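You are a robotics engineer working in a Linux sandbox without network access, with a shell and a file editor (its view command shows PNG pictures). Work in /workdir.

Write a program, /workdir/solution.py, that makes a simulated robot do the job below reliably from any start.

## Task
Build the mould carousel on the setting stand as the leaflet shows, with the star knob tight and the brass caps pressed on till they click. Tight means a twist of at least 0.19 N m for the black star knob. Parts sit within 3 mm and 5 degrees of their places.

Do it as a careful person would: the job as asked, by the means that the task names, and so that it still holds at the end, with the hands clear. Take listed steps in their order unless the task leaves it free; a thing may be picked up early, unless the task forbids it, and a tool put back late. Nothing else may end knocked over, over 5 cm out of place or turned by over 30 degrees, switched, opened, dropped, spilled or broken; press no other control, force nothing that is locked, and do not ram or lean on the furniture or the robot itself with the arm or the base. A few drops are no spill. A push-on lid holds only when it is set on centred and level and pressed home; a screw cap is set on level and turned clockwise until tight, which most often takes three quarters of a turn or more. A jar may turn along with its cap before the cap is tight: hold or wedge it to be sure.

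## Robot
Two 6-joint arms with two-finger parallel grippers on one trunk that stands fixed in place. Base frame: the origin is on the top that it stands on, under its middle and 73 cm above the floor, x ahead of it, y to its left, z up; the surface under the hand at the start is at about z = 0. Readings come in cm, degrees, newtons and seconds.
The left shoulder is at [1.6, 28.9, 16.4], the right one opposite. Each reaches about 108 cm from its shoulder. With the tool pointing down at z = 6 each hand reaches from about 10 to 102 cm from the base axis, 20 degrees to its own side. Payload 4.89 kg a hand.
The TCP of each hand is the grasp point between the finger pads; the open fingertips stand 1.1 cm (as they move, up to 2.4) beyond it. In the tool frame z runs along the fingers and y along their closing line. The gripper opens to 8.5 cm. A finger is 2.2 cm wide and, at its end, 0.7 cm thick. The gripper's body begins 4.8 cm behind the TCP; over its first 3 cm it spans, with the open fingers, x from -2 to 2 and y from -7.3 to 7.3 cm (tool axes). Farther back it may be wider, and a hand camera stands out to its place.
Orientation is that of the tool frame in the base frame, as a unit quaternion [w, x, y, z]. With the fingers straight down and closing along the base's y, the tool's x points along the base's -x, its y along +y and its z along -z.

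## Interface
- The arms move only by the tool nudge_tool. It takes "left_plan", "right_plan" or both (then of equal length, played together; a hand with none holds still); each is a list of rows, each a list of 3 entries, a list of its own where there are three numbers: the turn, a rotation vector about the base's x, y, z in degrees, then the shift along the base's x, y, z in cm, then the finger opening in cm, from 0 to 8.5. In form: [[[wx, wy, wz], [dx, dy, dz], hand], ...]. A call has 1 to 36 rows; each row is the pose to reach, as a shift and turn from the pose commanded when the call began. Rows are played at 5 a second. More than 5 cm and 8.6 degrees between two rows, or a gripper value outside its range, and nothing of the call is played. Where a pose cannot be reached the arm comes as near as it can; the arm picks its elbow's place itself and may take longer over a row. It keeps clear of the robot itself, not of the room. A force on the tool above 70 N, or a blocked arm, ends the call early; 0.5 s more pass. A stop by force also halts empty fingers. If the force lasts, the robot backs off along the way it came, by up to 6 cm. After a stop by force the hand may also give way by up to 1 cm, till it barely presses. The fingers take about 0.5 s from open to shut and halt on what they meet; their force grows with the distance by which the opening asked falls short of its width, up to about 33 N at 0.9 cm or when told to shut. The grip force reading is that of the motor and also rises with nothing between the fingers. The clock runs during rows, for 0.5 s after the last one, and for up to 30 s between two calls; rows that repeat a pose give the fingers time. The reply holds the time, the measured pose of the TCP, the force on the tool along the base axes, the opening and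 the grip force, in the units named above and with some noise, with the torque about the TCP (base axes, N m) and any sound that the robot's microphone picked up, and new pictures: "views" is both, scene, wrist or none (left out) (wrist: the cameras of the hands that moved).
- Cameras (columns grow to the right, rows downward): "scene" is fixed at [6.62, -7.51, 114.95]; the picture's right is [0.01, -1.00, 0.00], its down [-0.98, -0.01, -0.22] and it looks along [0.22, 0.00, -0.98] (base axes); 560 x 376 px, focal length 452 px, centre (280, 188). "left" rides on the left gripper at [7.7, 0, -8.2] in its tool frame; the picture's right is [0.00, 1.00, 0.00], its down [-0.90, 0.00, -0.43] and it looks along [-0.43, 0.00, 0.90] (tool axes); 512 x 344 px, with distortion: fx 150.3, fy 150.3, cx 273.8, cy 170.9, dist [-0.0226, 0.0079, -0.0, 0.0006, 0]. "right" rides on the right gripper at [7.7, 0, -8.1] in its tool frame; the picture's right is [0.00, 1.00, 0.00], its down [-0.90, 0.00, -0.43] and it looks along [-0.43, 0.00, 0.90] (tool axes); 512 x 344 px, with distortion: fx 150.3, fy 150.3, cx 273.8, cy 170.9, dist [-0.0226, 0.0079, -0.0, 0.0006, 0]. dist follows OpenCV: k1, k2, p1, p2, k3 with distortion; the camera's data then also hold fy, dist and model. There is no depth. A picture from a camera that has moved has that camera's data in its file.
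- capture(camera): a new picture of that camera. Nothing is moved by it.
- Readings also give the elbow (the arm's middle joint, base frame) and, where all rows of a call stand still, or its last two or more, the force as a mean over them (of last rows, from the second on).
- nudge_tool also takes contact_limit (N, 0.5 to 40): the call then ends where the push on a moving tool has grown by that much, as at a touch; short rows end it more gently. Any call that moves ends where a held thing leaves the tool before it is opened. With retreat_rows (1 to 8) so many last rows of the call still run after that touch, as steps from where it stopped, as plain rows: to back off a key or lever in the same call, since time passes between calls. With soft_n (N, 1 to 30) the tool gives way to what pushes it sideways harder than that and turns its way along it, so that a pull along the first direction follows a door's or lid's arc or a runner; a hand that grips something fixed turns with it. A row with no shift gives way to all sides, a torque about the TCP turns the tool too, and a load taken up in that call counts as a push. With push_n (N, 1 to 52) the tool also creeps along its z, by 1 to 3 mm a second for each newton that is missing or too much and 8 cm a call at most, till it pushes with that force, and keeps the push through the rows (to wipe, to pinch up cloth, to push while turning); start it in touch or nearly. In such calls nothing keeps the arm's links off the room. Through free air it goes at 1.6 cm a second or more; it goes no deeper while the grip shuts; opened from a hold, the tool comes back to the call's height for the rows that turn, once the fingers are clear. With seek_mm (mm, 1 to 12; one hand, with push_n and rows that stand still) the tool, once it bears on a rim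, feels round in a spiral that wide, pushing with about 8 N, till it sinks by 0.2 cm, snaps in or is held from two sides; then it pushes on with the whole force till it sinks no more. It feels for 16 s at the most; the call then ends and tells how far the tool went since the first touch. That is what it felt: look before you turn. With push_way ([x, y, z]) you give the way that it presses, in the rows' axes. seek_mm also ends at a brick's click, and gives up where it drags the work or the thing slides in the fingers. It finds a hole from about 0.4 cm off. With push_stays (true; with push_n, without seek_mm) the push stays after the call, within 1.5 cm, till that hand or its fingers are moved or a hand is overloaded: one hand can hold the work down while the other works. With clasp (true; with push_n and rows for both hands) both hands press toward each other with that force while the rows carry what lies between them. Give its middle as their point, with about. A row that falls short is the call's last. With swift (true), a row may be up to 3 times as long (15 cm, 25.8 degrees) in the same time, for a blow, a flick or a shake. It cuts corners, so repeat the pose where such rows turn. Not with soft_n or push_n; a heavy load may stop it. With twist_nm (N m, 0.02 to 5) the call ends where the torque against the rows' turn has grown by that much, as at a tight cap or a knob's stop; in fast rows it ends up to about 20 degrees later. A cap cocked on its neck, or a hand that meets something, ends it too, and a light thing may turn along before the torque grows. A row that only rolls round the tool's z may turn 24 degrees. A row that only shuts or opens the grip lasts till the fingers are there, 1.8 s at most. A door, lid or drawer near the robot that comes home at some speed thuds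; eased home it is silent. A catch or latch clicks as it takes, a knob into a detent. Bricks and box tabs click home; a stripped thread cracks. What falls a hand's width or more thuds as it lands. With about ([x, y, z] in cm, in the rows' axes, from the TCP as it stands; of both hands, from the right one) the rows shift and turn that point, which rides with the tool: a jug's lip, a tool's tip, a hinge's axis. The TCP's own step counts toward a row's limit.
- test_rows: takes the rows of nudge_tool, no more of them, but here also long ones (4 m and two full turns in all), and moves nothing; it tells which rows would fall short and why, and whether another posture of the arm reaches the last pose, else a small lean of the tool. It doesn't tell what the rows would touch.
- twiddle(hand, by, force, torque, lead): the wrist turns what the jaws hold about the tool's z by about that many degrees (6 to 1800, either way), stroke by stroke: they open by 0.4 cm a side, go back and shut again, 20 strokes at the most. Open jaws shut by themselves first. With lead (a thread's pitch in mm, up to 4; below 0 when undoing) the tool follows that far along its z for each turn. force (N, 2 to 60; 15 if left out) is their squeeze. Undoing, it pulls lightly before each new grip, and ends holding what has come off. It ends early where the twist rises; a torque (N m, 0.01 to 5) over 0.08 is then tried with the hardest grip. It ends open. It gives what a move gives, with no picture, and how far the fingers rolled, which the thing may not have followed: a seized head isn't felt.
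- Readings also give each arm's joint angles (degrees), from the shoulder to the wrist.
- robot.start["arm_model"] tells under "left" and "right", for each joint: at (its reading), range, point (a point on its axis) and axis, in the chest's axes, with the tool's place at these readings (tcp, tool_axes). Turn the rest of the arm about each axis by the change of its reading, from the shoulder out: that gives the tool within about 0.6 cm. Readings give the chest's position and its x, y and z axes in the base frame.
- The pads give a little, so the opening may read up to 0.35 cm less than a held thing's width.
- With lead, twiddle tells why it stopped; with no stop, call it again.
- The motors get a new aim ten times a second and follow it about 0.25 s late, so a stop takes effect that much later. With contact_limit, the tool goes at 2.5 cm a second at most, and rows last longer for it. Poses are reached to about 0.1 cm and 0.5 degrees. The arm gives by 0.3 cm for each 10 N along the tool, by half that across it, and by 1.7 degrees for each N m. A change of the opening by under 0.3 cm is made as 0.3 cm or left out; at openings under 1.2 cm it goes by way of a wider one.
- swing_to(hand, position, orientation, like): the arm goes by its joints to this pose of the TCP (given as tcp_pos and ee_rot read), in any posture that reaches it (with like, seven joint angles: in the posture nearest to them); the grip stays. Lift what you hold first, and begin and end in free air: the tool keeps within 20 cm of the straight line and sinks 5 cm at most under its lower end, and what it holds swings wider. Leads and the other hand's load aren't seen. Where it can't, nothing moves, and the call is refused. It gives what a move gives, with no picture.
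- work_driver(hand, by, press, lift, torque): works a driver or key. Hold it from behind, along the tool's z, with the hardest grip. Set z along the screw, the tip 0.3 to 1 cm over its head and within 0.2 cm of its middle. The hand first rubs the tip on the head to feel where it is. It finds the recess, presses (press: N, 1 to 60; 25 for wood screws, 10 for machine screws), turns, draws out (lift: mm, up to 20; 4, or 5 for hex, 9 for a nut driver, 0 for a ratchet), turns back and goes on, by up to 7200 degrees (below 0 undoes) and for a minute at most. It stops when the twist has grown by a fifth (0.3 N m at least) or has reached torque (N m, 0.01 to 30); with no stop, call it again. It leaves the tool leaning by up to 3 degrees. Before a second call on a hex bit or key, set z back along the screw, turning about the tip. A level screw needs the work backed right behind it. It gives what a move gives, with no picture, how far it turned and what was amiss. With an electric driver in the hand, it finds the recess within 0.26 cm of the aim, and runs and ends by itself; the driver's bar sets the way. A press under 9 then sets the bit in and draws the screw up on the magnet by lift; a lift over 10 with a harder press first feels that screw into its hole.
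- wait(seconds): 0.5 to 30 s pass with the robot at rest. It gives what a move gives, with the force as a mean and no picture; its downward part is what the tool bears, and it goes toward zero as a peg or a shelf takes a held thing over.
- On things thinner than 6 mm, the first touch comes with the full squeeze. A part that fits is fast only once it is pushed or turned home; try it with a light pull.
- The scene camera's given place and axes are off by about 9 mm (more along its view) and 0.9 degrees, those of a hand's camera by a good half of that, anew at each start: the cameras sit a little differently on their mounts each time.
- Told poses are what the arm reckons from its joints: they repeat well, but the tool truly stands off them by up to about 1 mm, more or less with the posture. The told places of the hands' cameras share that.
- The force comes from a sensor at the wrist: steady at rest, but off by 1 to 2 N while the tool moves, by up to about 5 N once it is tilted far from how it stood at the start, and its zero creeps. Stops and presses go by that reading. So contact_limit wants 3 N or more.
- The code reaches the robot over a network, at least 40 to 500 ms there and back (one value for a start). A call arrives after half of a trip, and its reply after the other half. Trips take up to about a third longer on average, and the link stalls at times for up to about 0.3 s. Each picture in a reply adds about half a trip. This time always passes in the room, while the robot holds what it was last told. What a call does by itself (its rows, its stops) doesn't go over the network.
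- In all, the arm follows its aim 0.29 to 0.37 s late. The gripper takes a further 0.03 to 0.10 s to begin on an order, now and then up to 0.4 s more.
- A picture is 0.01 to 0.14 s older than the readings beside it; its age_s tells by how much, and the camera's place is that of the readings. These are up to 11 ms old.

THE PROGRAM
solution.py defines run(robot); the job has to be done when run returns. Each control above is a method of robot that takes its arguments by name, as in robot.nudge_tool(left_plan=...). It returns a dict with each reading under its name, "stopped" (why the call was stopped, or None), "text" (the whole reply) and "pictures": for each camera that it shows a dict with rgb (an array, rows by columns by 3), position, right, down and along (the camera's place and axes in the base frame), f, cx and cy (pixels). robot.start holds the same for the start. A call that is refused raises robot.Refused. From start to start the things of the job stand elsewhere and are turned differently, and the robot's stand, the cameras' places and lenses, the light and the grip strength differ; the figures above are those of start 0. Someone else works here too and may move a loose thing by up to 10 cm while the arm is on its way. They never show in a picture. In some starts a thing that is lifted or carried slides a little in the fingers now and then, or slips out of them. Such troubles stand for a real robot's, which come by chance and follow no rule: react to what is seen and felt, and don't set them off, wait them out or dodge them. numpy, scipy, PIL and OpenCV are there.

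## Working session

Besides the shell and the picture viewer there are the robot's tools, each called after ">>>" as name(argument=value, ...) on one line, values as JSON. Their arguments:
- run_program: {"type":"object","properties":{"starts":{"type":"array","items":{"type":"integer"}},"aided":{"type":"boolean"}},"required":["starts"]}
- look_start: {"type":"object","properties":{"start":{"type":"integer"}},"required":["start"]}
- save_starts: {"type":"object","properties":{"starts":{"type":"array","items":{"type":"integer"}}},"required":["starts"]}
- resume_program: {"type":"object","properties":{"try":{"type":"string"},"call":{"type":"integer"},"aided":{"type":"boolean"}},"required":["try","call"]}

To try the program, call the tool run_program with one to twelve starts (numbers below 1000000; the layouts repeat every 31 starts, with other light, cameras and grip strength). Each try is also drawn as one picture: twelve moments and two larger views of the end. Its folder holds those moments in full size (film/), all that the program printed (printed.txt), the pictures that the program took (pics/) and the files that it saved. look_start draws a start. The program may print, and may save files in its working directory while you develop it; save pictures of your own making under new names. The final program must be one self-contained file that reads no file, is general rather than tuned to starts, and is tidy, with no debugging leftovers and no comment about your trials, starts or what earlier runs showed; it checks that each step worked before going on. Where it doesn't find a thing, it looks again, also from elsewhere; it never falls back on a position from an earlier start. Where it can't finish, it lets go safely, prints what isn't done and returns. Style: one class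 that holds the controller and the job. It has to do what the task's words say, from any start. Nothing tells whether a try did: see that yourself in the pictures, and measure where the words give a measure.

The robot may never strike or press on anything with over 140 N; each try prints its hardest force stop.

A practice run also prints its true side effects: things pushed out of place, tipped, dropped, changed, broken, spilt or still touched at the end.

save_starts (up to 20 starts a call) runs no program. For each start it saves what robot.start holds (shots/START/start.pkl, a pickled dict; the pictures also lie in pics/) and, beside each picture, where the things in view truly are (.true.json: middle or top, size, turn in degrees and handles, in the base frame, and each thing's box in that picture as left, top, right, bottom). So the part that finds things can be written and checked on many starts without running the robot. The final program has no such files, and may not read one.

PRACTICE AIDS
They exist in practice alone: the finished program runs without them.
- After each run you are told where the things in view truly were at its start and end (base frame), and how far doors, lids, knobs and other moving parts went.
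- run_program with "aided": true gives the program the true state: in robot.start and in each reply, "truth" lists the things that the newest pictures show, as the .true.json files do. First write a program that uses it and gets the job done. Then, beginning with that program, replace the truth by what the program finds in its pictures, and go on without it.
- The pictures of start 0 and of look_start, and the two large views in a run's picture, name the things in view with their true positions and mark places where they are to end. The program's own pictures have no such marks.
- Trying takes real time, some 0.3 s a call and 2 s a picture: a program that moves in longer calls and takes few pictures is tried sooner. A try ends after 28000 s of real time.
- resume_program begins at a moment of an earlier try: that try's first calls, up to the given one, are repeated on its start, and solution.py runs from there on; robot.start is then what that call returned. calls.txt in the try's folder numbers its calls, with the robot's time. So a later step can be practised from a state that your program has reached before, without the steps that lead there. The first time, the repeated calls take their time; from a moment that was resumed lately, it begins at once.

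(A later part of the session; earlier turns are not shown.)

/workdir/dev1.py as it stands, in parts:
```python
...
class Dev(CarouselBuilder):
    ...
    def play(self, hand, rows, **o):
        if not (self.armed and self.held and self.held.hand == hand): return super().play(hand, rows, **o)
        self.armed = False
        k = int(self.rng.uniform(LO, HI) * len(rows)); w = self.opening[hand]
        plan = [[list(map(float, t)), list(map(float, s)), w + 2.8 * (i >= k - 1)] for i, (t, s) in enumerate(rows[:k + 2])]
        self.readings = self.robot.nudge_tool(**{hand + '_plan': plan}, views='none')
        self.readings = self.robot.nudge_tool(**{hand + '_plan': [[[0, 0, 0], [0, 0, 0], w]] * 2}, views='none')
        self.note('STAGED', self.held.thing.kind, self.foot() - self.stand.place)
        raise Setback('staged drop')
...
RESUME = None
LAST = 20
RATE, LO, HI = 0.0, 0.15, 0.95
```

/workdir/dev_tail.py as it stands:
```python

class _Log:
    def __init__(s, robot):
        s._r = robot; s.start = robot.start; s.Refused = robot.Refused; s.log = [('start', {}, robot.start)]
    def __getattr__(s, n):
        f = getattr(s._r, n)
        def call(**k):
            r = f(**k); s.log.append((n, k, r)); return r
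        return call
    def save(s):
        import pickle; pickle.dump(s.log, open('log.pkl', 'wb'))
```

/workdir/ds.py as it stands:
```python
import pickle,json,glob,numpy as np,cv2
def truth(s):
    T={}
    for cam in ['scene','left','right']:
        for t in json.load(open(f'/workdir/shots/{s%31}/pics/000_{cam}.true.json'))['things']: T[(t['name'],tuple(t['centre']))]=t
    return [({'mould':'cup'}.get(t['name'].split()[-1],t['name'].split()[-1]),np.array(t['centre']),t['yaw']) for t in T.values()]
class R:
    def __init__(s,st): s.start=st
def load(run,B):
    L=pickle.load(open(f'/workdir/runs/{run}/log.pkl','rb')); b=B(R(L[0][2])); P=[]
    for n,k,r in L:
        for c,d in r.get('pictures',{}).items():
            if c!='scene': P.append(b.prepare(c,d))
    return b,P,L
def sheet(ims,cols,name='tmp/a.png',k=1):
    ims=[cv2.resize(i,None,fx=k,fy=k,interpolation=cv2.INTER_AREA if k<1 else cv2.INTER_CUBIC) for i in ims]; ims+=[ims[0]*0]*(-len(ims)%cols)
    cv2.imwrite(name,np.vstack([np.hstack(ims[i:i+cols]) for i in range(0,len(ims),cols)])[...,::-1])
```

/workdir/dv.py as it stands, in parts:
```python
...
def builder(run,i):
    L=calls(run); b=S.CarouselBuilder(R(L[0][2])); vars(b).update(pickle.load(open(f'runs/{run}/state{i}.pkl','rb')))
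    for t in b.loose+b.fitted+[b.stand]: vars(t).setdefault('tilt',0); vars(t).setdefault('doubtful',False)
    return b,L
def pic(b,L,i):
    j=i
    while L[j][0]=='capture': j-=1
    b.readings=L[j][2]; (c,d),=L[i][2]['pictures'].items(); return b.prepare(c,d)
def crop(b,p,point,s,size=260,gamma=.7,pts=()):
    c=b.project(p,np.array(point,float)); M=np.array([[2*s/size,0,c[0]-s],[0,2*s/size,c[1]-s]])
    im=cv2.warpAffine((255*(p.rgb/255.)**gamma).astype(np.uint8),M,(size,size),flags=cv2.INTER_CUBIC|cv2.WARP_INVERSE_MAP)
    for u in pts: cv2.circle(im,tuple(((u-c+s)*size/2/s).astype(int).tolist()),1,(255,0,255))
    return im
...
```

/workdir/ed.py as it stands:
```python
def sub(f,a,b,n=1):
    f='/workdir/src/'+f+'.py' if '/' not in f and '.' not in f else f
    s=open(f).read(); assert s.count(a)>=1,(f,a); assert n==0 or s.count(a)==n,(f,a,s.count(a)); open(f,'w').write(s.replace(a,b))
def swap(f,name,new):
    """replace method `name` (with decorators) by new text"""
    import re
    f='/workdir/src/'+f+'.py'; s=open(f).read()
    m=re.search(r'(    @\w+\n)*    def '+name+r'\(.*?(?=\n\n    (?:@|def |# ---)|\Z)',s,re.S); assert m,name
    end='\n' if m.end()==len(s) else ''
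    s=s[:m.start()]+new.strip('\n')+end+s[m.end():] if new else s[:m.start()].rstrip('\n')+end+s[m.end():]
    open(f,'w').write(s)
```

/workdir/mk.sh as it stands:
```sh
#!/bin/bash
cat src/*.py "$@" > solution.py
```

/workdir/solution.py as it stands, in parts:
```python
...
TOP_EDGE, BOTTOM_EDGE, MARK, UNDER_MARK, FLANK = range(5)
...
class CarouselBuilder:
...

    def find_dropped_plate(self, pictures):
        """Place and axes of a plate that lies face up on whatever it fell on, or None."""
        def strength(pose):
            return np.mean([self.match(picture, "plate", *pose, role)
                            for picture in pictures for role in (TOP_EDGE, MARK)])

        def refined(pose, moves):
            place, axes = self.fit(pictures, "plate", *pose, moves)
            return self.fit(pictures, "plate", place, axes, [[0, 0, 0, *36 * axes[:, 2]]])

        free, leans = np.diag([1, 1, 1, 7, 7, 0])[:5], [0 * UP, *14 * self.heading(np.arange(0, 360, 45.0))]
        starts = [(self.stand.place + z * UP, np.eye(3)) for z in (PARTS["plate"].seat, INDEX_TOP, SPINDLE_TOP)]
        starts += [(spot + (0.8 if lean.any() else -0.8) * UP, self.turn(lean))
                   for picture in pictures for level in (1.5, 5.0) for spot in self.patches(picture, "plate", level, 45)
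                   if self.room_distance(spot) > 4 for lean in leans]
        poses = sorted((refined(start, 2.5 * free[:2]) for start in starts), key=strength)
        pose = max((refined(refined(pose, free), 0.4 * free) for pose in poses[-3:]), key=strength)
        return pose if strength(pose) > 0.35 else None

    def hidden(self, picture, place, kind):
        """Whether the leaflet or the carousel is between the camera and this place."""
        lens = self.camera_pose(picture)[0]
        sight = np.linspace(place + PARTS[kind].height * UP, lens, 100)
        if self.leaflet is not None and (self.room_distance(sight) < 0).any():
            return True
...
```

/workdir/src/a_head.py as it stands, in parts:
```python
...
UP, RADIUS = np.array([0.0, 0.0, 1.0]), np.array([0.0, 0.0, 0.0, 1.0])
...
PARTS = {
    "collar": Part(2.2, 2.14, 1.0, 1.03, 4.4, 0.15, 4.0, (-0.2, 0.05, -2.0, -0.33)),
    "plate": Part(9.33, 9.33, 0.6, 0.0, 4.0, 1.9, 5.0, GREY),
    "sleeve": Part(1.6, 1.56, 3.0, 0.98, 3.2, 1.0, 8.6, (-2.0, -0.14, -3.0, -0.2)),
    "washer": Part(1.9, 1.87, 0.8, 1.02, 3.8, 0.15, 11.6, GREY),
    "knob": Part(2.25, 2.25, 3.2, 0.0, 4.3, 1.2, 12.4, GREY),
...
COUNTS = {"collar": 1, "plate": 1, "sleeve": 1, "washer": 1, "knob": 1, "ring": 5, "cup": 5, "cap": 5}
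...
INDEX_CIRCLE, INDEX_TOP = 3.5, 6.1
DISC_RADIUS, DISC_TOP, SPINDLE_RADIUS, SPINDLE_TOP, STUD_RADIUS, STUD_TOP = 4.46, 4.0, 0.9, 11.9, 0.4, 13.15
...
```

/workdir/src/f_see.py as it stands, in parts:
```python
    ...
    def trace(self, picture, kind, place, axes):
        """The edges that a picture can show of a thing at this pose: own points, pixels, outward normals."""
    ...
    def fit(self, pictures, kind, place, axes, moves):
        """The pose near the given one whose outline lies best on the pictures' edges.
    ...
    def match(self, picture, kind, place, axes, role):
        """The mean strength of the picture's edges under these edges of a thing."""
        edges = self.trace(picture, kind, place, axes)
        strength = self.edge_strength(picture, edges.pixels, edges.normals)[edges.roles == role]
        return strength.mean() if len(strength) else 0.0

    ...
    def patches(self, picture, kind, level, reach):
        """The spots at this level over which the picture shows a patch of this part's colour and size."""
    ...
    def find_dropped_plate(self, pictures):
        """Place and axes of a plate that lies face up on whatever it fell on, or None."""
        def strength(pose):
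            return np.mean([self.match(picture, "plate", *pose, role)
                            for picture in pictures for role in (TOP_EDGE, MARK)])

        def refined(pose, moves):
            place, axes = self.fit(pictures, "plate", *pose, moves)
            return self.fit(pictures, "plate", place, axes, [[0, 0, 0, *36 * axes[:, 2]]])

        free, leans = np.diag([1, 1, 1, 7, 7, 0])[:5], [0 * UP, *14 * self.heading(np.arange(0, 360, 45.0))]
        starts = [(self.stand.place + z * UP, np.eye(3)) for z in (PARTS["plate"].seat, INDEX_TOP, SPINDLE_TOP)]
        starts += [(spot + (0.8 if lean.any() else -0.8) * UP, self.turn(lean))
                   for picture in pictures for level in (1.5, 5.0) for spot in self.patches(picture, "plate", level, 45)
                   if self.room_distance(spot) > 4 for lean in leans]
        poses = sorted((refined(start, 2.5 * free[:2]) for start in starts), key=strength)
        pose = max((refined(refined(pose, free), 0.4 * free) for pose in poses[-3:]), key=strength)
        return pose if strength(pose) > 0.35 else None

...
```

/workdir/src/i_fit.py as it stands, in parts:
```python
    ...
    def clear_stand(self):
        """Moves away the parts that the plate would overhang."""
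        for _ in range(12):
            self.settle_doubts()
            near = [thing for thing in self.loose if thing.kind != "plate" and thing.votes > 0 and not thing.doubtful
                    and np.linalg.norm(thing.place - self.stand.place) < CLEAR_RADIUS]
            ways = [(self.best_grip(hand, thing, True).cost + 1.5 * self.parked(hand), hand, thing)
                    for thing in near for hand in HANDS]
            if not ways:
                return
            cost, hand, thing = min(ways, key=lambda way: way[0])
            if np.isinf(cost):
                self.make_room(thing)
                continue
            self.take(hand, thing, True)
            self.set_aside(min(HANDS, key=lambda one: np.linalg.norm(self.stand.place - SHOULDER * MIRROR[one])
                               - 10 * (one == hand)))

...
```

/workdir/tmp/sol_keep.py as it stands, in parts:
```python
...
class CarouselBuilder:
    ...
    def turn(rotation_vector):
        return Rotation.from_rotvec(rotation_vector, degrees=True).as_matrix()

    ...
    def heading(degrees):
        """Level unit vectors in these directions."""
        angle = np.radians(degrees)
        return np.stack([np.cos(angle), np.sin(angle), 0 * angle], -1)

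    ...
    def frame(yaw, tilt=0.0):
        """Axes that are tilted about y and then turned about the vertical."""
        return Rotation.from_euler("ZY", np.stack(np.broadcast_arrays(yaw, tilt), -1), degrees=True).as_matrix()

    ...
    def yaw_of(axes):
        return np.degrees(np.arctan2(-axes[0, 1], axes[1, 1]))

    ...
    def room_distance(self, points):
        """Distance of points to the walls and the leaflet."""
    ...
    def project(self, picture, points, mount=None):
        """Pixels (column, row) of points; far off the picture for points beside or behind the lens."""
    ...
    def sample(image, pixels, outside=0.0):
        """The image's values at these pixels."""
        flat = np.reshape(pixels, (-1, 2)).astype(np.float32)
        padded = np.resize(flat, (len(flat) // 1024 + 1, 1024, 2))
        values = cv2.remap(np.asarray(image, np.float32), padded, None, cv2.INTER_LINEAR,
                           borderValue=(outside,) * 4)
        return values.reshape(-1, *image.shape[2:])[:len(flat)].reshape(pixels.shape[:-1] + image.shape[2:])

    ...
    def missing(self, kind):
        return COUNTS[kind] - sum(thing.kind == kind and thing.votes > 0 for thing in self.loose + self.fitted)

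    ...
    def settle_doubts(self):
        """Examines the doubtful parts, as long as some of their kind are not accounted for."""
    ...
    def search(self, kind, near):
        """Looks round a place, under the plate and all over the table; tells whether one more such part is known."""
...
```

View /workdir/tmp/v.png

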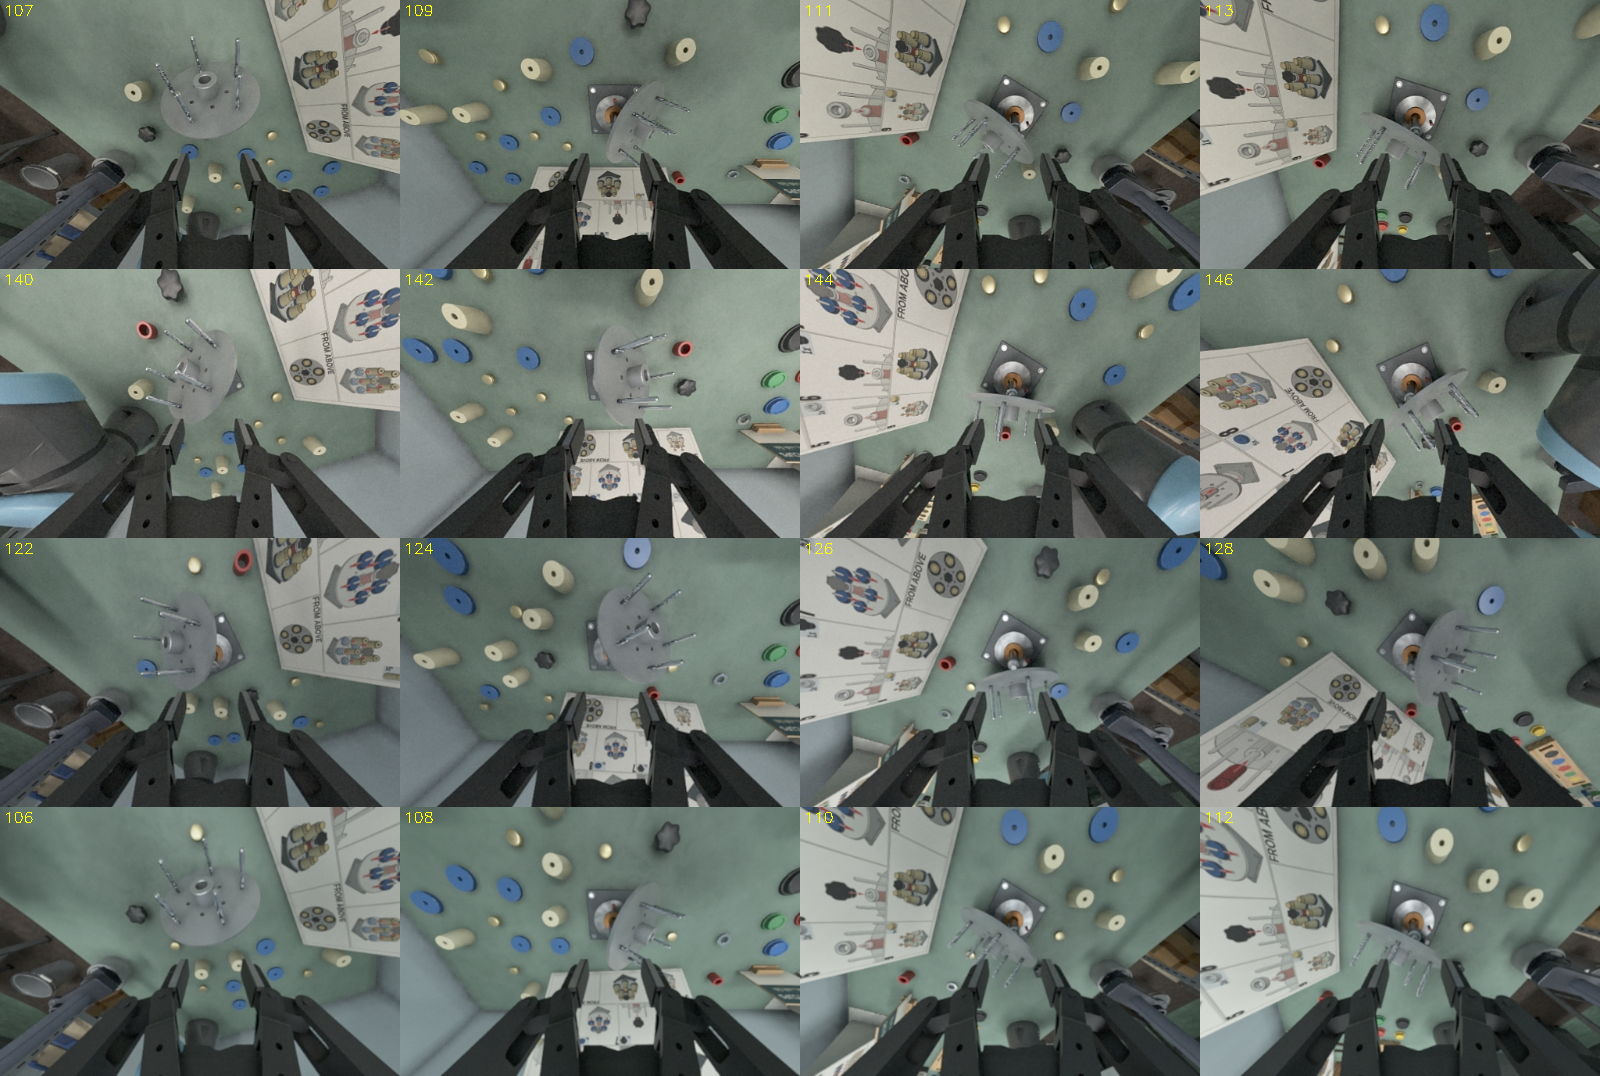

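```bash
cd /workdir && cat > tmp/p.py <<'E'
import sys; sys.path.insert(0,'/workdir')
from ed import *
sub('f_see','''        free, leans = np.diag([1, 1, 1, 7, 7, 0])[:5], [0 * UP, *14 * self.heading(np.arange(0, 360, 45.0))]
        starts = [(self.stand.place + z * UP, np.eye(3)) for z in (PARTS["plate"].seat, INDEX_TOP, SPINDLE_TOP)]
        starts += [(spot + (0.8 if lean.any() else -0.8) * UP, self.turn(lean))
                   for picture in pictures for level in (1.5, 5.0) for spot in self.patches(picture, "plate", level, 45)
                   if self.room_distance(spot) > 4 for lean in leans]
''','''        free, ways = np.diag([1, 1, 1, 7, 7, 0])[:5], self.heading(np.arange(0, 360, 45.0))
        starts = [(self.stand.place + z * UP, np.eye(3)) for z in (PARTS["plate"].seat, INDEX_TOP, SPINDLE_TOP)]
        starts += [(self.stand.place + SPINDLE_TOP * UP, axes) for axes in self.turn(np.vstack([25 * ways, 50 * ways]))]
        starts += [(spot + (0.8 if lean.any() else -0.8) * UP, self.turn(lean))
                   for picture in pictures for level in (1.5, 5.0) for spot in self.patches(picture, "plate", level, 45)
                   if self.room_distance(spot) > 4 for lean in [0 * UP, *14 * ways]]
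''')
sub('i_fit','''        for _ in range(12):
            self.settle_doubts()
            near =''','''        for _ in range(12):
            self.settle_doubts()
            lost = [kind for kind in COUNTS if kind != "plate" and kind not in self.overlooked and self.missing(kind) > 0]
            if lost:
                self.search(lost[0], self.stand.place)
                continue
            near =''')
E
python3 tmp/p.py; ./mk.sh dev1.py dev_tail.py; cat > t_pl2.py <<'E'
from dv import *
import time
ims=[]
for run,idx in (('050_start146',[107,109,111]),('050_start148',[140,142,144]),('050_start1',[122,124,126]),('050_start12',[106,108,110])):
    b,L=builder(run,1); b.loose=[t for t in b.loose if t.kind!='plate']
    P=[pic(b,L,i) for i in idx]
    t=time.time(); r=b.find_dropped_plate(P)
    if r is None: print(run,idx,None); continue
    place,axes=r
    sc=[[b.match(p,'plate',place,axes,r) for r in (S.TOP_EDGE,S.MARK,S.FLANK)] for p in P]
    print(run,idx,place-b.stand.place,axes[:,2],np.degrees(np.arccos(axes[2,2])).round(1),round(b.yaw_of(axes))%72,np.mean(sc,0),round(time.time()-t,1))
E
python3 t_pl2.py
```

```text
050_start146 [107, 109, 111] None
050_start148 [140, 142, 144] None
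050_start1 [122, 124, 126] None
050_start12 [106, 108, 110] None
```

```bash
cd /workdir && cat > t_pl3.py <<'E'
from dv import *
UP=S.UP
ims=[]
for run,idx in (('050_start146',[107,109,111]),('050_start148',[140,142,144]),('050_start1',[122,124,126]),('050_start12',[106,108,110])):
    b,L=builder(run,1); self=b
    P=pictures=[pic(b,L,i) for i in idx]
    def strength(pose):
        return np.mean([self.match(picture, "plate", *pose, role) for picture in pictures for role in (S.TOP_EDGE, S.MARK)])
    def refined(pose, moves):
        place, axes = self.fit(pictures, "plate", *pose, moves)
        return self.fit(pictures, "plate", place, axes, [[0, 0, 0, *36 * axes[:, 2]]])
    free, ways = np.diag([1, 1, 1, 7, 7, 0])[:5], self.heading(np.arange(0, 360, 30.0))
    poses=sorted((refined((b.stand.place+z*UP+3*np.cross(w,UP),b.turn(t*w)),2.5*free[:2]) for w in ways for t in (35,50) for z in (7,9,11)),key=strength)
    pose=max((refined(refined(pose, free), 0.4 * free) for pose in poses[-3:]), key=strength)
    print(run,pose[0]-b.stand.place,pose[1][:,2],np.degrees(np.arccos(pose[1][2,2])).round(1),strength(pose))
    ims.append(np.hstack([crop(b,p,pose[0],90,size=300,pts=b.trace(p,'plate',*pose).pixels) for p in P]))
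cv2.imwrite('tmp/v.png',np.vstack([np.hstack(ims[:2]),np.hstack(ims[2:])])[...,::-1])
E
python3 t_pl3.py
```

```text
050_start146 [1.4  4.8  7.27] [0.27 0.74 0.61] 52.3 0.3249531
050_start148 [0.16 2.22 6.62] [ 0.64 -0.03  0.77] 39.9 0.20781714
050_start1 [-3.95  5.41  6.53] [-0.47  0.54  0.69] 46.0 0.30007643
050_start12 [ 0.08 -2.03  7.38] [-0.3  -0.74  0.6 ] 53.3 0.17668116
```

```bash
cd /workdir && sed -i 's/poses=sorted((refined((b.stand.place+z\*UP+3\*np.cross(w,UP),b.turn(t\*w)),2.5\*free\[:2\]) for w in ways for t in (35,50) for z in (7,9,11)),key=strength)/poses=sorted((refined((b.stand.place+7.5*UP+5.5*np.cross(w,UP),b.turn(54*w)),2*free[:2]) for w in self.heading(np.arange(0,360,10.))),key=strength)/' t_pl3.py; python3 t_pl3.py
```

```text
050_start146 [1.39 4.8  7.27] [0.27 0.74 0.61] 52.2 0.3217394
050_start148 [-1.55  3.51  7.77] [-0.28  0.8   0.54] 57.6 0.31061992
050_start1 [-3.95  5.39  6.6 ] [-0.48  0.54  0.69] 46.4 0.30330265
050_start12 [1.05 4.71 7.4 ] [0.18 0.77 0.61] 52.6 0.2698797
```

View /workdir/tmp/v.png

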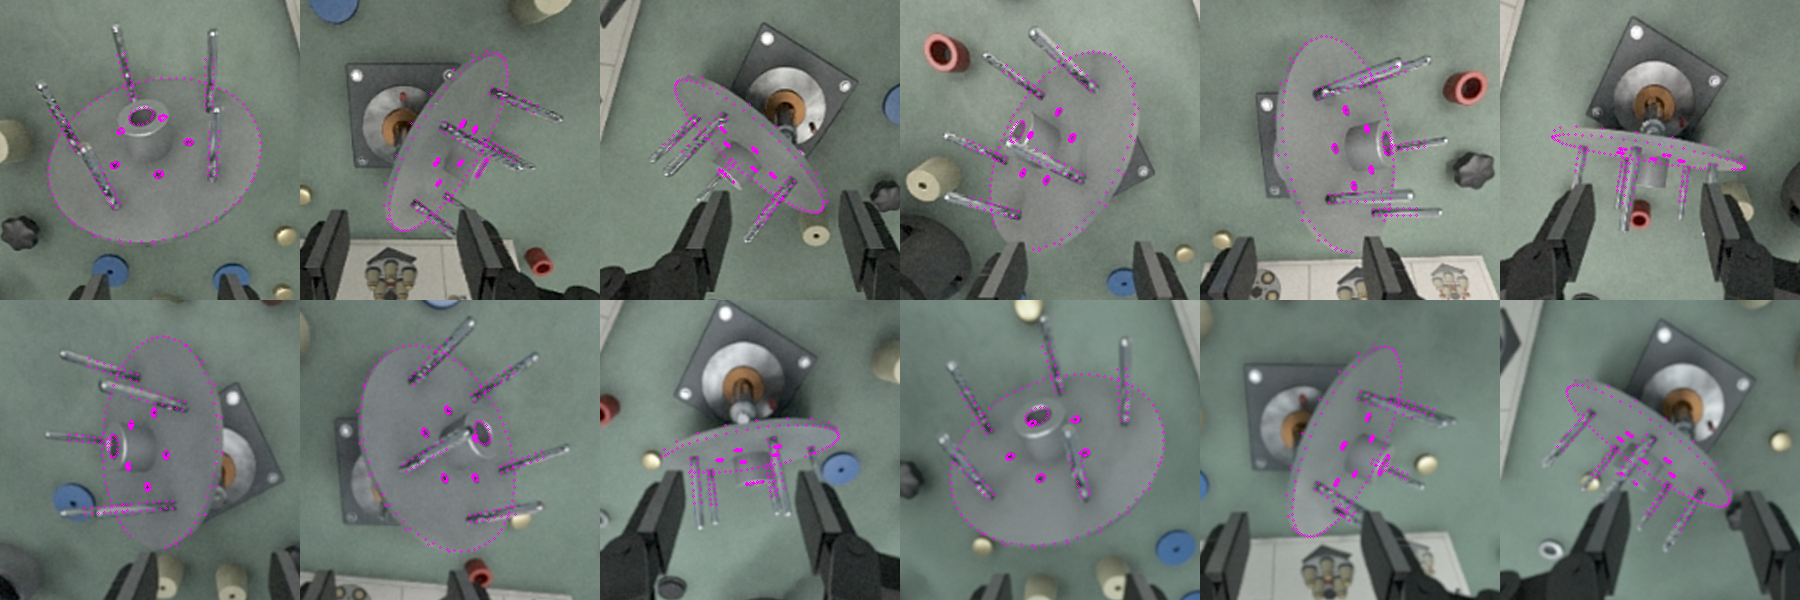

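```bash
cd /workdir && cat > t_pl3.py <<'E'
from dv import *
from multiprocessing import Pool
UP=S.UP
def job(a):
    run,idx=a
    b,L=builder(run,1); self=b
    P=pictures=[pic(b,L,i) for i in idx]
    def m(pose,role): return np.mean([self.match(p,'plate',*pose,role) for p in P])
    def strength(pose):
        return np.mean([m(pose,r) for r in (S.TOP_EDGE, S.MARK, S.FLANK)])
    def refined(pose, moves):
        place, axes = self.fit(pictures, "plate", *pose, moves)
        return self.fit(pictures, "plate", place, axes, [[0, 0, 0, *36 * axes[:, 2]]])
    free, ways = np.diag([1, 1, 1, 7, 7, 0])[:5], self.heading(np.arange(0, 360, 45.0))
    starts = [(self.stand.place + z * UP, np.eye(3)) for z in (5, 6.1, 11.9)]
    starts += [(b.stand.place+7.4*UP+5.5*np.cross(w,UP),b.turn(53*w)) for w in self.heading(np.arange(0,360,10.))]
    starts += [(spot + (0.8 if lean.any() else -0.8) * UP, self.turn(lean))
                   for picture in pictures for level in (1.5, 5.0) for spot in self.patches(picture, "plate", level, 45)
                   if self.room_distance(spot) > 4 for lean in [0 * UP, *14 * ways]]
    poses=sorted((refined(s,2.5*free[:2]) for s in starts),key=strength)
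    pose=max((refined(refined(pose, free), 0.4 * free) for pose in poses[-3:]), key=strength)
    far=[q for q in poses if np.linalg.norm(q[0]-pose[0])>6]
    false=max((refined(refined(pose, free), 0.4 * free) for pose in far[-3:]), key=strength)
    out=run
    for q in (pose,false):
        t=(q[0],q[1]@b.frame(36))
        face=q[0]+(0.6*UP+8*b.heading(np.arange(0,360,10.)))@q[1].T
        tab=np.mean([b.sample(p.table,b.project(p,face)).mean() for p in P])
        out+=f" | {q[0]-b.stand.place} {np.degrees(np.arccos(q[1][2,2])):.0f} {np.array([m(q,r) for r in (0,2,4)])} s={strength(q):.2f} turned={strength(t):.2f} table={tab:.2f}"
    return out
jobs=[('050_start146',[107,109,111]),('050_start148',[140,142,144]),('050_start1',[122,124,126]),('050_start12',[106,108,110]),('043_start148',[157,160,162]),('043_start154',[135,137,140]),('043_start154',[142,145,148]),('043_start146',[123,126,128])]
with Pool(4) as p: print('\n'.join(p.map(job,jobs)))
E
nproc; time python3 t_pl3.py
```

```text
2
050_start146 | [1.35 4.83 7.36] 52 [0.28 0.4  0.39] s=0.36 turned=0.18 table=0.01 | [ 1.85  4.48 -0.13] 8 [0.18 0.22 0.23] s=0.21 turned=0.17 table=0.21
050_start148 | [-1.57  3.52  7.86] 57 [0.24 0.37 0.39] s=0.34 turned=0.17 table=0.01 | [-3.2   2.18  1.68] 15 [0.17 0.25 0.21] s=0.21 turned=0.17 table=0.32
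050_start1 | [-3.96  5.38  6.59] 46 [0.21 0.39 0.37] s=0.32 turned=0.16 table=0.00 | [-2.38 -0.1   4.19] 35 [0.15 0.24 0.21] s=0.20 turned=0.15 table=0.31
050_start12 | [1.01 4.71 7.32] 53 [0.21 0.34 0.33] s=0.29 turned=0.14 table=0.00 | [1.35 2.35 1.18] 17 [0.15 0.2  0.19] s=0.18 turned=0.14 table=0.13
043_start148 | [-8.22 12.12  2.23] 14 [0.64 0.78 0.55] s=0.66 turned=0.30 table=0.00 | [-1.04  1.85  2.21] 29 [0.13 0.4  0.18] s=0.24 turned=0.20 table=0.44
043_start154 | [2.02 9.95 2.59] 17 [0.49 0.55 0.48] s=0.51 turned=0.26 table=0.00 | [2.17 3.52 2.92] 29 [0.16 0.28 0.21] s=0.22 turned=0.13 table=0.21
043_start154 | [2.04 9.97 2.5 ] 16 [0.44 0.43 0.4 ] s=0.42 turned=0.22 table=0.01 | [0.3  0.68 2.25] 17 [0.15 0.24 0.16] s=0.18 turned=0.13 table=0.20
043_start146 | [ 3.56 12.69  2.05] 13 [0.64 0.78 0.6 ] s=0.67 turned=0.31 table=0.00 | [2.77 7.76 8.62] 46 [0.18 0.23 0.22] s=0.21 turned=0.16 table=0.42
real	2m46.524s
user	5m18.369s
sys	0m10.097s
```

```bash
cd /workdir && cat > tmp/p.py <<'E'
import sys; sys.path.insert(0,'/workdir')
from ed import *
swap('f_see','find_dropped_plate','''
    def find_dropped_plate(self, pictures):
        """Place and axes of a plate that sits on the spindle, leans against it or lies on anything else, or None."""
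        def strength(pose):
            return np.mean([self.match(picture, "plate", *pose, role)
                            for picture in pictures for role in (TOP_EDGE, MARK, FLANK)])

        def refined(pose, moves):
            place, axes = self.fit(pictures, "plate", *pose, moves)
            return self.fit(pictures, "plate", place, axes, [[0, 0, 0, *36 * axes[:, 2]]])

        spindle, free, ways = self.stand.place, np.diag([1, 1, 1, 7, 7, 0])[:5], self.heading(np.arange(0, 360, 11.25))
        starts = [(spindle + z * UP, np.eye(3)) for z in (PARTS["plate"].seat, INDEX_TOP, SPINDLE_TOP)]
        starts += [(spindle + 7.4 * UP + 5.5 * np.cross(way, UP), self.turn(53 * way)) for way in ways]
        starts += [(spot + (0.8 if lean.any() else -0.8) * UP, self.turn(lean))
                   for picture in pictures for level in (1.5, 5.0) for spot in self.patches(picture, "plate", level, 45)
                   if self.room_distance(spot) > 4 for lean in [0 * UP, *14 * ways[::4]]]
        poses = sorted((refined(start, 2.5 * free[:2]) for start in starts), key=strength)
        place, axes = max((refined(refined(pose, free), 0.4 * free) for pose in poses[-3:]), key=strength)
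        face = place + (8 * ways + PARTS["plate"].height * UP) @ axes.T
        bare = np.mean([self.sample(picture.table, self.project(picture, face)) for picture in pictures])
        pinned = strength((place, axes)) > 1.5 * strength((place, axes @ self.frame(36)))
        return (place, axes) if pinned and bare < 0.08 else None
''')
sub('i_fit','''            lost = [kind for kind in COUNTS if kind != "plate" and kind not in self.overlooked and self.missing(kind) > 0]
''','''            lost = [kind for kind in COUNTS if kind not in {"plate", *self.overlooked} and self.missing(kind) > 0]
''')
E
python3 tmp/p.py; ./mk.sh dev1.py dev_tail.py; sed -i 's/^LAST = 20/LAST = 2/; s/^RATE, LO, HI = .*/RATE, LO, HI = 0, 0.4, 1.1/; s/self.due = self.rng.uniform() < RATE.*/self.due = kind == "plate"/; s/k = int(self.rng.uniform(LO, HI) \* len(rows))/k = min(int(self.rng.uniform(LO, HI) * len(rows)), len(rows))/' solution.py
```

```text
(no output)
```

>>> run_program(starts=[148,146,1,12,3])

```text
start 148: the program ran to its end; ended at 571 s after 179 calls; force stops 0; side effects: none; picture: runs/051_start148/film.png
truly, at the start (base frame, cm): bronze thrust collar middle [39.5, -13.7, 0.5], turned -8.0 degrees; carousel plate middle [14.4, -17.6, 3.5], turned 91.0 degrees; red spacer sleeve middle [26.1, -33.8, 1.5], turned -151.0 degrees; clamp washer middle [49.4, 0.3, 0.4], turned -17.0 degrees; blue seat ring middle [30.7, -61.3, 0.5], turned -176.0 degrees; nylon cup mould middle [18.5, -33.8, 2.3], turned -43.0 degrees; blue seat ring middle [13.1, -54.8, 0.5], turned 59.0 degrees; nylon cup mould middle [53.8, -76.9, 2.3], turned 14.0 degrees; blue seat ring middle [23.1, -45.6, 0.5], turned -160.0 degrees; nylon cup mould middle [40.2,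 -50.7, 2.3], turned 130.0 degrees; blue seat ring middle [28.9, -77.6, 0.5], turned 21.0 degrees; nylon cup mould middle [13.1, -82.7, 2.3], turned 62.0 degrees; blue seat ring middle [28.9, -85.9, 0.5], turned 168.0 degrees; nylon cup mould middle [44.8, -82.3, 2.3], turned -128.0 degrees; brass mould cap middle [32.9, -51.6, 0.7], turned -80.0 degrees; brass mould cap middle [15.3, -64.7, 0.7], turned 162.0 degrees
truly, at the end (base frame, cm): bronze thrust collar middle [35.7, -41.0, 4.5], turned -63.0 degrees; carousel plate middle [35.7, -41.0, 8.5], turned -18.0 degrees; red spacer sleeve middle [29.1, -24.7, 1.5], turned -136.0 degrees; clamp washer middle [49.4, 0.3, 0.4], turned -17.0 degrees; blue seat ring middle [30.7, -61.3, 0.5], turned -176.0 degrees; nylon cup mould middle [16.3, -34.6, 2.3], turned -46.0 degrees; blue seat ring middle [13.1, -54.8, 0.5], turned 59.0 degrees; nylon cup mould middle [53.8, -76.9, 2.3], turned 14.0 degrees; blue seat ring middle [32.0, -12.9, 0.5], turned -111.0 degrees; nylon cup mould middle [23.0, -69.7, 2.3], turned 80.0 degrees; blue seat ring middle [28.9, -77.6, 0.5], turned 21.0 degrees; nylon cup mould middle [13.1, -82.7, 2.3], turned 62.0 degrees; blue seat ring middle [28.9, -85.9, 0.5], turned 168.0 degrees; nylon cup mould middle [44.8, -82.3, 2.3], turned -128.0 degrees; brass mould cap middle [41.0, -60.7, 0.7], turned -75.0 degrees; brass mould cap middle [15.3, -64.7, 0.7], turned 162.0 degrees
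The carousel is built: the knob is tight and all five caps are pressed on.

start 146: the program ran to its end; ended at 432 s after 146 calls; force stops 0; side effects: none; picture: runs/051_start146/film.png
truly, at the start (base frame, cm): bronze thrust collar middle [48.4, 6.8, 0.5], turned -12.0 degrees; carousel plate middle [38.9, 25.4, 3.5], turned -79.0 degrees; red spacer sleeve middle [57.8, 20.2, 1.5], turned -7.0 degrees; clamp washer middle [57.5, 39.4, 0.4], turned -88.0 degrees; blue seat ring middle [22.7, -8.1, 0.5], turned 106.0 degrees; nylon cup mould middle [41.3, 8.2, 2.3], turned 172.0 degrees; blue seat ring middle [59.8, -37.0, 0.5], turned -87.0 degrees; nylon cup mould middle [46.1, -4.3, 2.3], turned -49.0 degrees; blue seat ring middle [37.1, -18.1, 0.5], turned 98.0 degrees; nylon cup mould middle [35.5, -36.9, 2.3], turned -121.0 degrees; blue seat ring middle [45.1, -32.7, 0.5], turned 173.0 degrees; nylon cup mould middle [9.5, -26.2, 2.3], turned 76.0 degrees; blue seat ring middle [54.9, -47.2, 0.5], turned -32.0 degrees; nylon cup mould middle [36.2, -48.9, 2.3], turned -157.0 degrees; brass mould cap middle [42.8, -24.1, 0.7], turned -77.0 degrees; brass mould cap middle [23.7, -41.2, 0.7], turned 9.0 degrees
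truly, at the end (base frame, cm): carousel plate middle [35.7, -1.0, 8.5], turned -162.0 degrees; red spacer sleeve middle [57.8, 20.2, 1.5], turned -7.0 degrees; clamp washer middle [57.5, 39.4, 0.4], turned -88.0 degrees; blue seat ring middle [22.7, -8.1, 0.5], turned 106.0 degrees; nylon cup mould middle [26.1, 15.0, 2.3], turned -179.0 degrees; blue seat ring middle [59.8, -37.0, 0.5], turned -87.0 degrees; nylon cup mould middle [26.1, -18.1, 2.3], turned -64.0 degrees; blue seat ring middle [37.1, -18.1, 0.5], turned 98.0 degrees; nylon cup mould middle [35.5, -36.9, 2.3], turned -121.0 degrees; blue seat ring middle [45.1, -32.7, 0.5], turned 173.0 degrees; nylon cup mould middle [9.5, -26.2, 2.3], turned 76.0 degrees; blue seat ring middle [54.9, -47.2, 0.5], turned -32.0 degrees; nylon cup mould middle [36.2, -48.9, 2.3], turned -157.0 degrees; brass mould cap middle [42.8, -24.1, 0.7], turned -77.0 degrees; brass mould cap middle [23.7, -41.2, 0.7], turned 9.0 degrees; brass mould cap middle [46.2, -15.1, 0.7], turned 11.0 degrees
The carousel is built: the knob is tight and all five caps are pressed on.

start 1: the program ran to its end; ended at 865 s after 277 calls; force stops 1, the hardest at 74 N; side effects: none; picture: runs/051_start1/film.png
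truly, at the start (base frame, cm): bronze thrust collar middle [55.9, 34.8, 0.5], turned -41.0 degrees; carousel plate middle [20.3, 19.4, 3.5], turned 45.0 degrees; red spacer sleeve middle [45.3, 6.0, 1.5], turned 112.0 degrees; clamp washer middle [44.7, 30.7, 0.4], turned -179.0 degrees; blue seat ring middle [11.2, -16.7, 0.5], turned 61.0 degrees; nylon cup mould middle [30.7, -13.0, 2.3], turned -117.0 degrees; blue seat ring middle [22.8, 0.1, 0.5], turned -74.0 degrees; nylon cup mould middle [36.1, -28.5, 2.3], turned -53.0 degrees; blue seat ring middle [25.5, -34.8, 0.5], turned -87.0 degrees; nylon cup mould middle [21.5, -11.6, 2.3], turned 16.0 degrees; blue seat ring middle [49.9, -39.3, 0.5], turned -177.0 degrees; nylon cup mould middle [43.6, -27.4, 2.3], turned 10.0 degrees; blue seat ring middle [18.3, -32.5, 0.5], turned 88.0 degrees; nylon cup mould middle [38.3, -45.3, 2.3], turned 179.0 degrees; brass mould cap middle [55.4, -43.3, 0.7], turned 90.0 degrees; brass mould cap middle [59.8, -22.4, 0.7], turned -176.0 degrees
truly, at the end (base frame, cm): bronze thrust collar middle [35.7, -1.0, 4.5], turned -54.0 degrees; carousel plate middle [35.7, -1.0, 8.5], turned -93.0 degrees; red spacer sleeve middle [41.0, 15.3, 1.5], turned 91.0 degrees; clamp washer middle [44.7, 30.7, 0.4], turned -179.0 degrees; blue seat ring middle [11.2, -16.7, 0.5], turned 61.0 degrees; nylon cup mould middle [29.0, -17.8, 2.3], turned -127.0 degrees; blue seat ring middle [17.1, -2.7, 0.5], turned 22.0 degrees; nylon cup mould middle [36.1, -28.5, 2.3], turned -53.0 degrees; blue seat ring middle [25.5, -34.8, 0.5], turned -87.0 degrees; nylon cup mould middle [21.5, -11.6, 2.3], turned 16.0 degrees; blue seat ring middle [49.9, -39.3, 0.5], turned -177.0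 degrees; nylon cup mould middle [43.6, -27.4, 2.3], turned 10.0 degrees; blue seat ring middle [18.3, -32.5, 0.5], turned 88.0 degrees; nylon cup mould middle [38.3, -45.3, 2.3], turned 179.0 degrees; brass mould cap middle [55.4, -43.3, 0.7], turned 90.0 degrees; brass mould cap middle [59.8, -22.4, 0.7], turned -176.0 degrees
The carousel is built: the knob is tight and all five caps are pressed on.

start 12: the program ran to its end; ended at 430 s after 144 calls; force stops 0; side effects: none; picture: runs/051_start12/film.png
truly, at the start (base frame, cm): bronze thrust collar middle [23.7, 4.8, 0.5], turned 37.0 degrees; carousel plate middle [26.3, 25.7, 3.5], turned 98.0 degrees; red spacer sleeve middle [55.8, 32.7, 1.5], turned -61.0 degrees; clamp washer middle [42.0, 30.8, 0.4], turned 76.0 degrees; blue seat ring middle [29.4, -25.3, 0.5], turned 102.0 degrees; nylon cup mould middle [24.9, -12.6, 2.3], turned -60.0 degrees; blue seat ring middle [44.3, -16.2, 0.5], turned -103.0 degrees; nylon cup mould middle [14.6, -12.5, 2.3], turned 121.0 degrees; blue seat ring middle [32.7, -46.0, 0.5], turned -153.0 degrees; nylon cup mould middle [35.2, -15.1, 2.3], turned 126.0 degrees; blue seat ring middle [43.8, -27.4, 0.5], turned 78.0 degrees; nylon cup mould middle [60.8, -28.4, 2.3], turned 8.0 degrees; blue seat ring middle [27.3, -35.3, 0.5], turned -4.0 degrees; nylon cup mould middle [41.5, -42.3, 2.3], turned 92.0 degrees; brass mould cap middle [37.0, -31.9, 0.7], turned -52.0 degrees; brass mould cap middle [22.0, -2.7, 0.7], turned 87.0 degrees
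truly, at the end (base frame, cm): bronze thrust collar middle [35.7, -1.0, 4.5], turned 40.0 degrees; carousel plate middle [35.7, -1.0, 8.5], turned 52.0 degrees; red spacer sleeve middle [55.8, 32.7, 1.5], turned -61.0 degrees; clamp washer middle [42.0, 30.8, 0.4], turned 76.0 degrees; blue seat ring middle [29.4, -25.3, 0.5], turned 102.0 degrees; nylon cup mould middle [24.9, -12.6, 2.3], turned -60.0 degrees; blue seat ring middle [44.3, -16.2, 0.5], turned -103.0 degrees; nylon cup mould middle [14.6, -12.5, 2.3], turned 121.0 degrees; blue seat ring middle [32.7, -46.0, 0.5], turned -153.0 degrees; nylon cup mould middle [35.2, -15.1, 2.3], turned 126.0 degrees; blue seat ring middle [43.8, -27.4, 0.5], turned 78.0 degrees; nylon cup mould middle [60.8, -28.4, 2.3], turned 8.0 degrees; blue seat ring middle [27.3, -35.3, 0.5], turned -4.0 degrees; nylon cup mould middle [41.5, -42.3, 2.3], turned 92.0 degrees; brass mould cap middle [37.0, -31.9, 0.7], turned -52.0 degrees; brass mould cap middle [22.0, -2.7, 0.7], turned 87.0 degrees
The carousel is built: the knob is tight and all five caps are pressed on.

start 3: the program ran to its end; ended at 432 s after 136 calls; force stops 1, the hardest at 70 N; side effects: none; picture: runs/051_start3/film.png
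truly, at the start (base frame, cm): bronze thrust collar middle [48.9, 29.1, 0.5], turned -73.0 degrees; carousel plate middle [23.1, 18.4, 3.5], turned -81.0 degrees; red spacer sleeve middle [57.7, 27.5, 1.5], turned 53.0 degrees; clamp washer middle [41.2, 21.6, 0.4], turned 40.0 degrees; blue seat ring middle [6.4, -10.1, 0.5], turned -93.0 degrees; nylon cup mould middle [46.9, 3.9, 2.3], turned -79.0 degrees; blue seat ring middle [25.5, -36.5, 0.5], turned -154.0 degrees; nylon cup mould middle [30.5, -45.7, 2.3], turned 149.0 degrees; blue seat ring middle [18.1, 2.6, 0.5], turned 19.0 degrees; nylon cup mould middle [21.1, -44.7, 2.3], turned -80.0 degrees; blue seat ring middle [42.6, -15.1, 0.5], turned 102.0 degrees; nylon cup mould middle [45.3, -27.3, 2.3], turned -30.0 degrees; blue seat ring middle [53.9, -42.0, 0.5], turned 69.0 degrees; nylon cup mould middle [36.8, -35.7, 2.3], turned 165.0 degrees; brass mould cap middle [45.5, -5.9, 0.7], turned 113.0 degrees; brass mould cap middle [50.7, -34.0, 0.7], turned 55.0 degrees
truly, at the end (base frame, cm): bronze thrust collar middle [35.7, -1.0, 4.5], turned -80.0 degrees; carousel plate middle [35.7, -1.0, 8.5], turned -91.0 degrees; red spacer sleeve middle [57.7, 27.5, 1.5], turned 53.0 degrees; clamp washer middle [41.2, 21.6, 0.4], turned 40.0 degrees; blue seat ring middle [6.4, -10.1, 0.5], turned -93.0 degrees; nylon cup mould middle [47.0, 30.3, 2.3], turned -65.0 degrees; blue seat ring middle [25.5, -36.5, 0.5], turned -154.0 degrees; nylon cup mould middle [30.5, -45.7, 2.3], turned 149.0 degrees; blue seat ring middle [18.1, 2.6, 0.5], turned 19.0 degrees; nylon cup mould middle [21.1, -44.7, 2.3], turned -80.0 degrees; blue seat ring middle [42.6, -15.1, 0.5], turned 102.0 degrees;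 nylon cup mould middle [45.3, -27.3, 2.3], turned -30.0 degrees; blue seat ring middle [53.9, -42.0, 0.5], turned 69.0 degrees; nylon cup mould middle [36.8, -35.7, 2.3], turned 165.0 degrees; brass mould cap middle [34.9, -17.8, 0.7], turned 119.0 degrees; brass mould cap middle [50.7, -34.0, 0.7], turned 55.0 degrees
The carousel is built: the knob is tight and all five caps are pressed on.
```

```bash
cd /workdir && for r in runs/051_*; do echo ${r#runs/}; python3 lg.py ${r#runs/} n | grep -E "STAGED|n plate|SETBACK|shove|stopped|leant" | grep -v "staged drop" | cut -c1-170; done; python3 sm.py 051 | grep -v PRINT
```

```text
051_start1
  n SETBACK stopped in row 5 (right hand): the held thing left the tool; the commanded pose is now the measured one
  n STAGED plate [ 0.05  0.12 15.64]
  n SETBACK no loose plate is to be seen
  n plate [46.57 -3.24  2.36] [ 0.24 -0.04  0.97]
  n seen plate right
051_start12
  n STAGED plate [-0.32  7.47 15.88]
  n plate [33.67 13.45  0.98] [-0.09  0.04  1.  ]
  n seen plate right
051_start146
  n STAGED plate [ 2.04  5.51 16.6 ]
  n plate [39.87 11.69  2.02] [0.07 0.21 0.98]
  n seen plate left
051_start148
  n STAGED plate [-0.73  2.21 15.72]
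  n plate [ 27.12 -29.44   2.23] [-0.16 -0.18  0.97]
  n seen plate right
051_start3
  n STAGED plate [-1.61  3.65 15.8 ]
  n plate [33.47  2.94  7.5 ] [-0.16  0.78  0.61]
  n seen plate right
051_start1 step 2 calls 277 seeks 4 slips plate#261:0.3 
  step1: #106 DROP; #145 STAGED plate r0 z16; #205 no loose plate;
051_start12 step 2 calls 144 seeks 0 slips 
  step1: #101 STAGED plate r7 z16;
051_start146 step 2 calls 146 seeks 0 slips 
  step1: #104 STAGED plate r6 z17;
051_start148 step 2 calls 179 seeks 0 slips 
  step1: #139 STAGED plate r2 z16;
051_start3 step 2 calls 136 seeks 0 slips 
  step1: #93 STAGED plate r4 z16;
```

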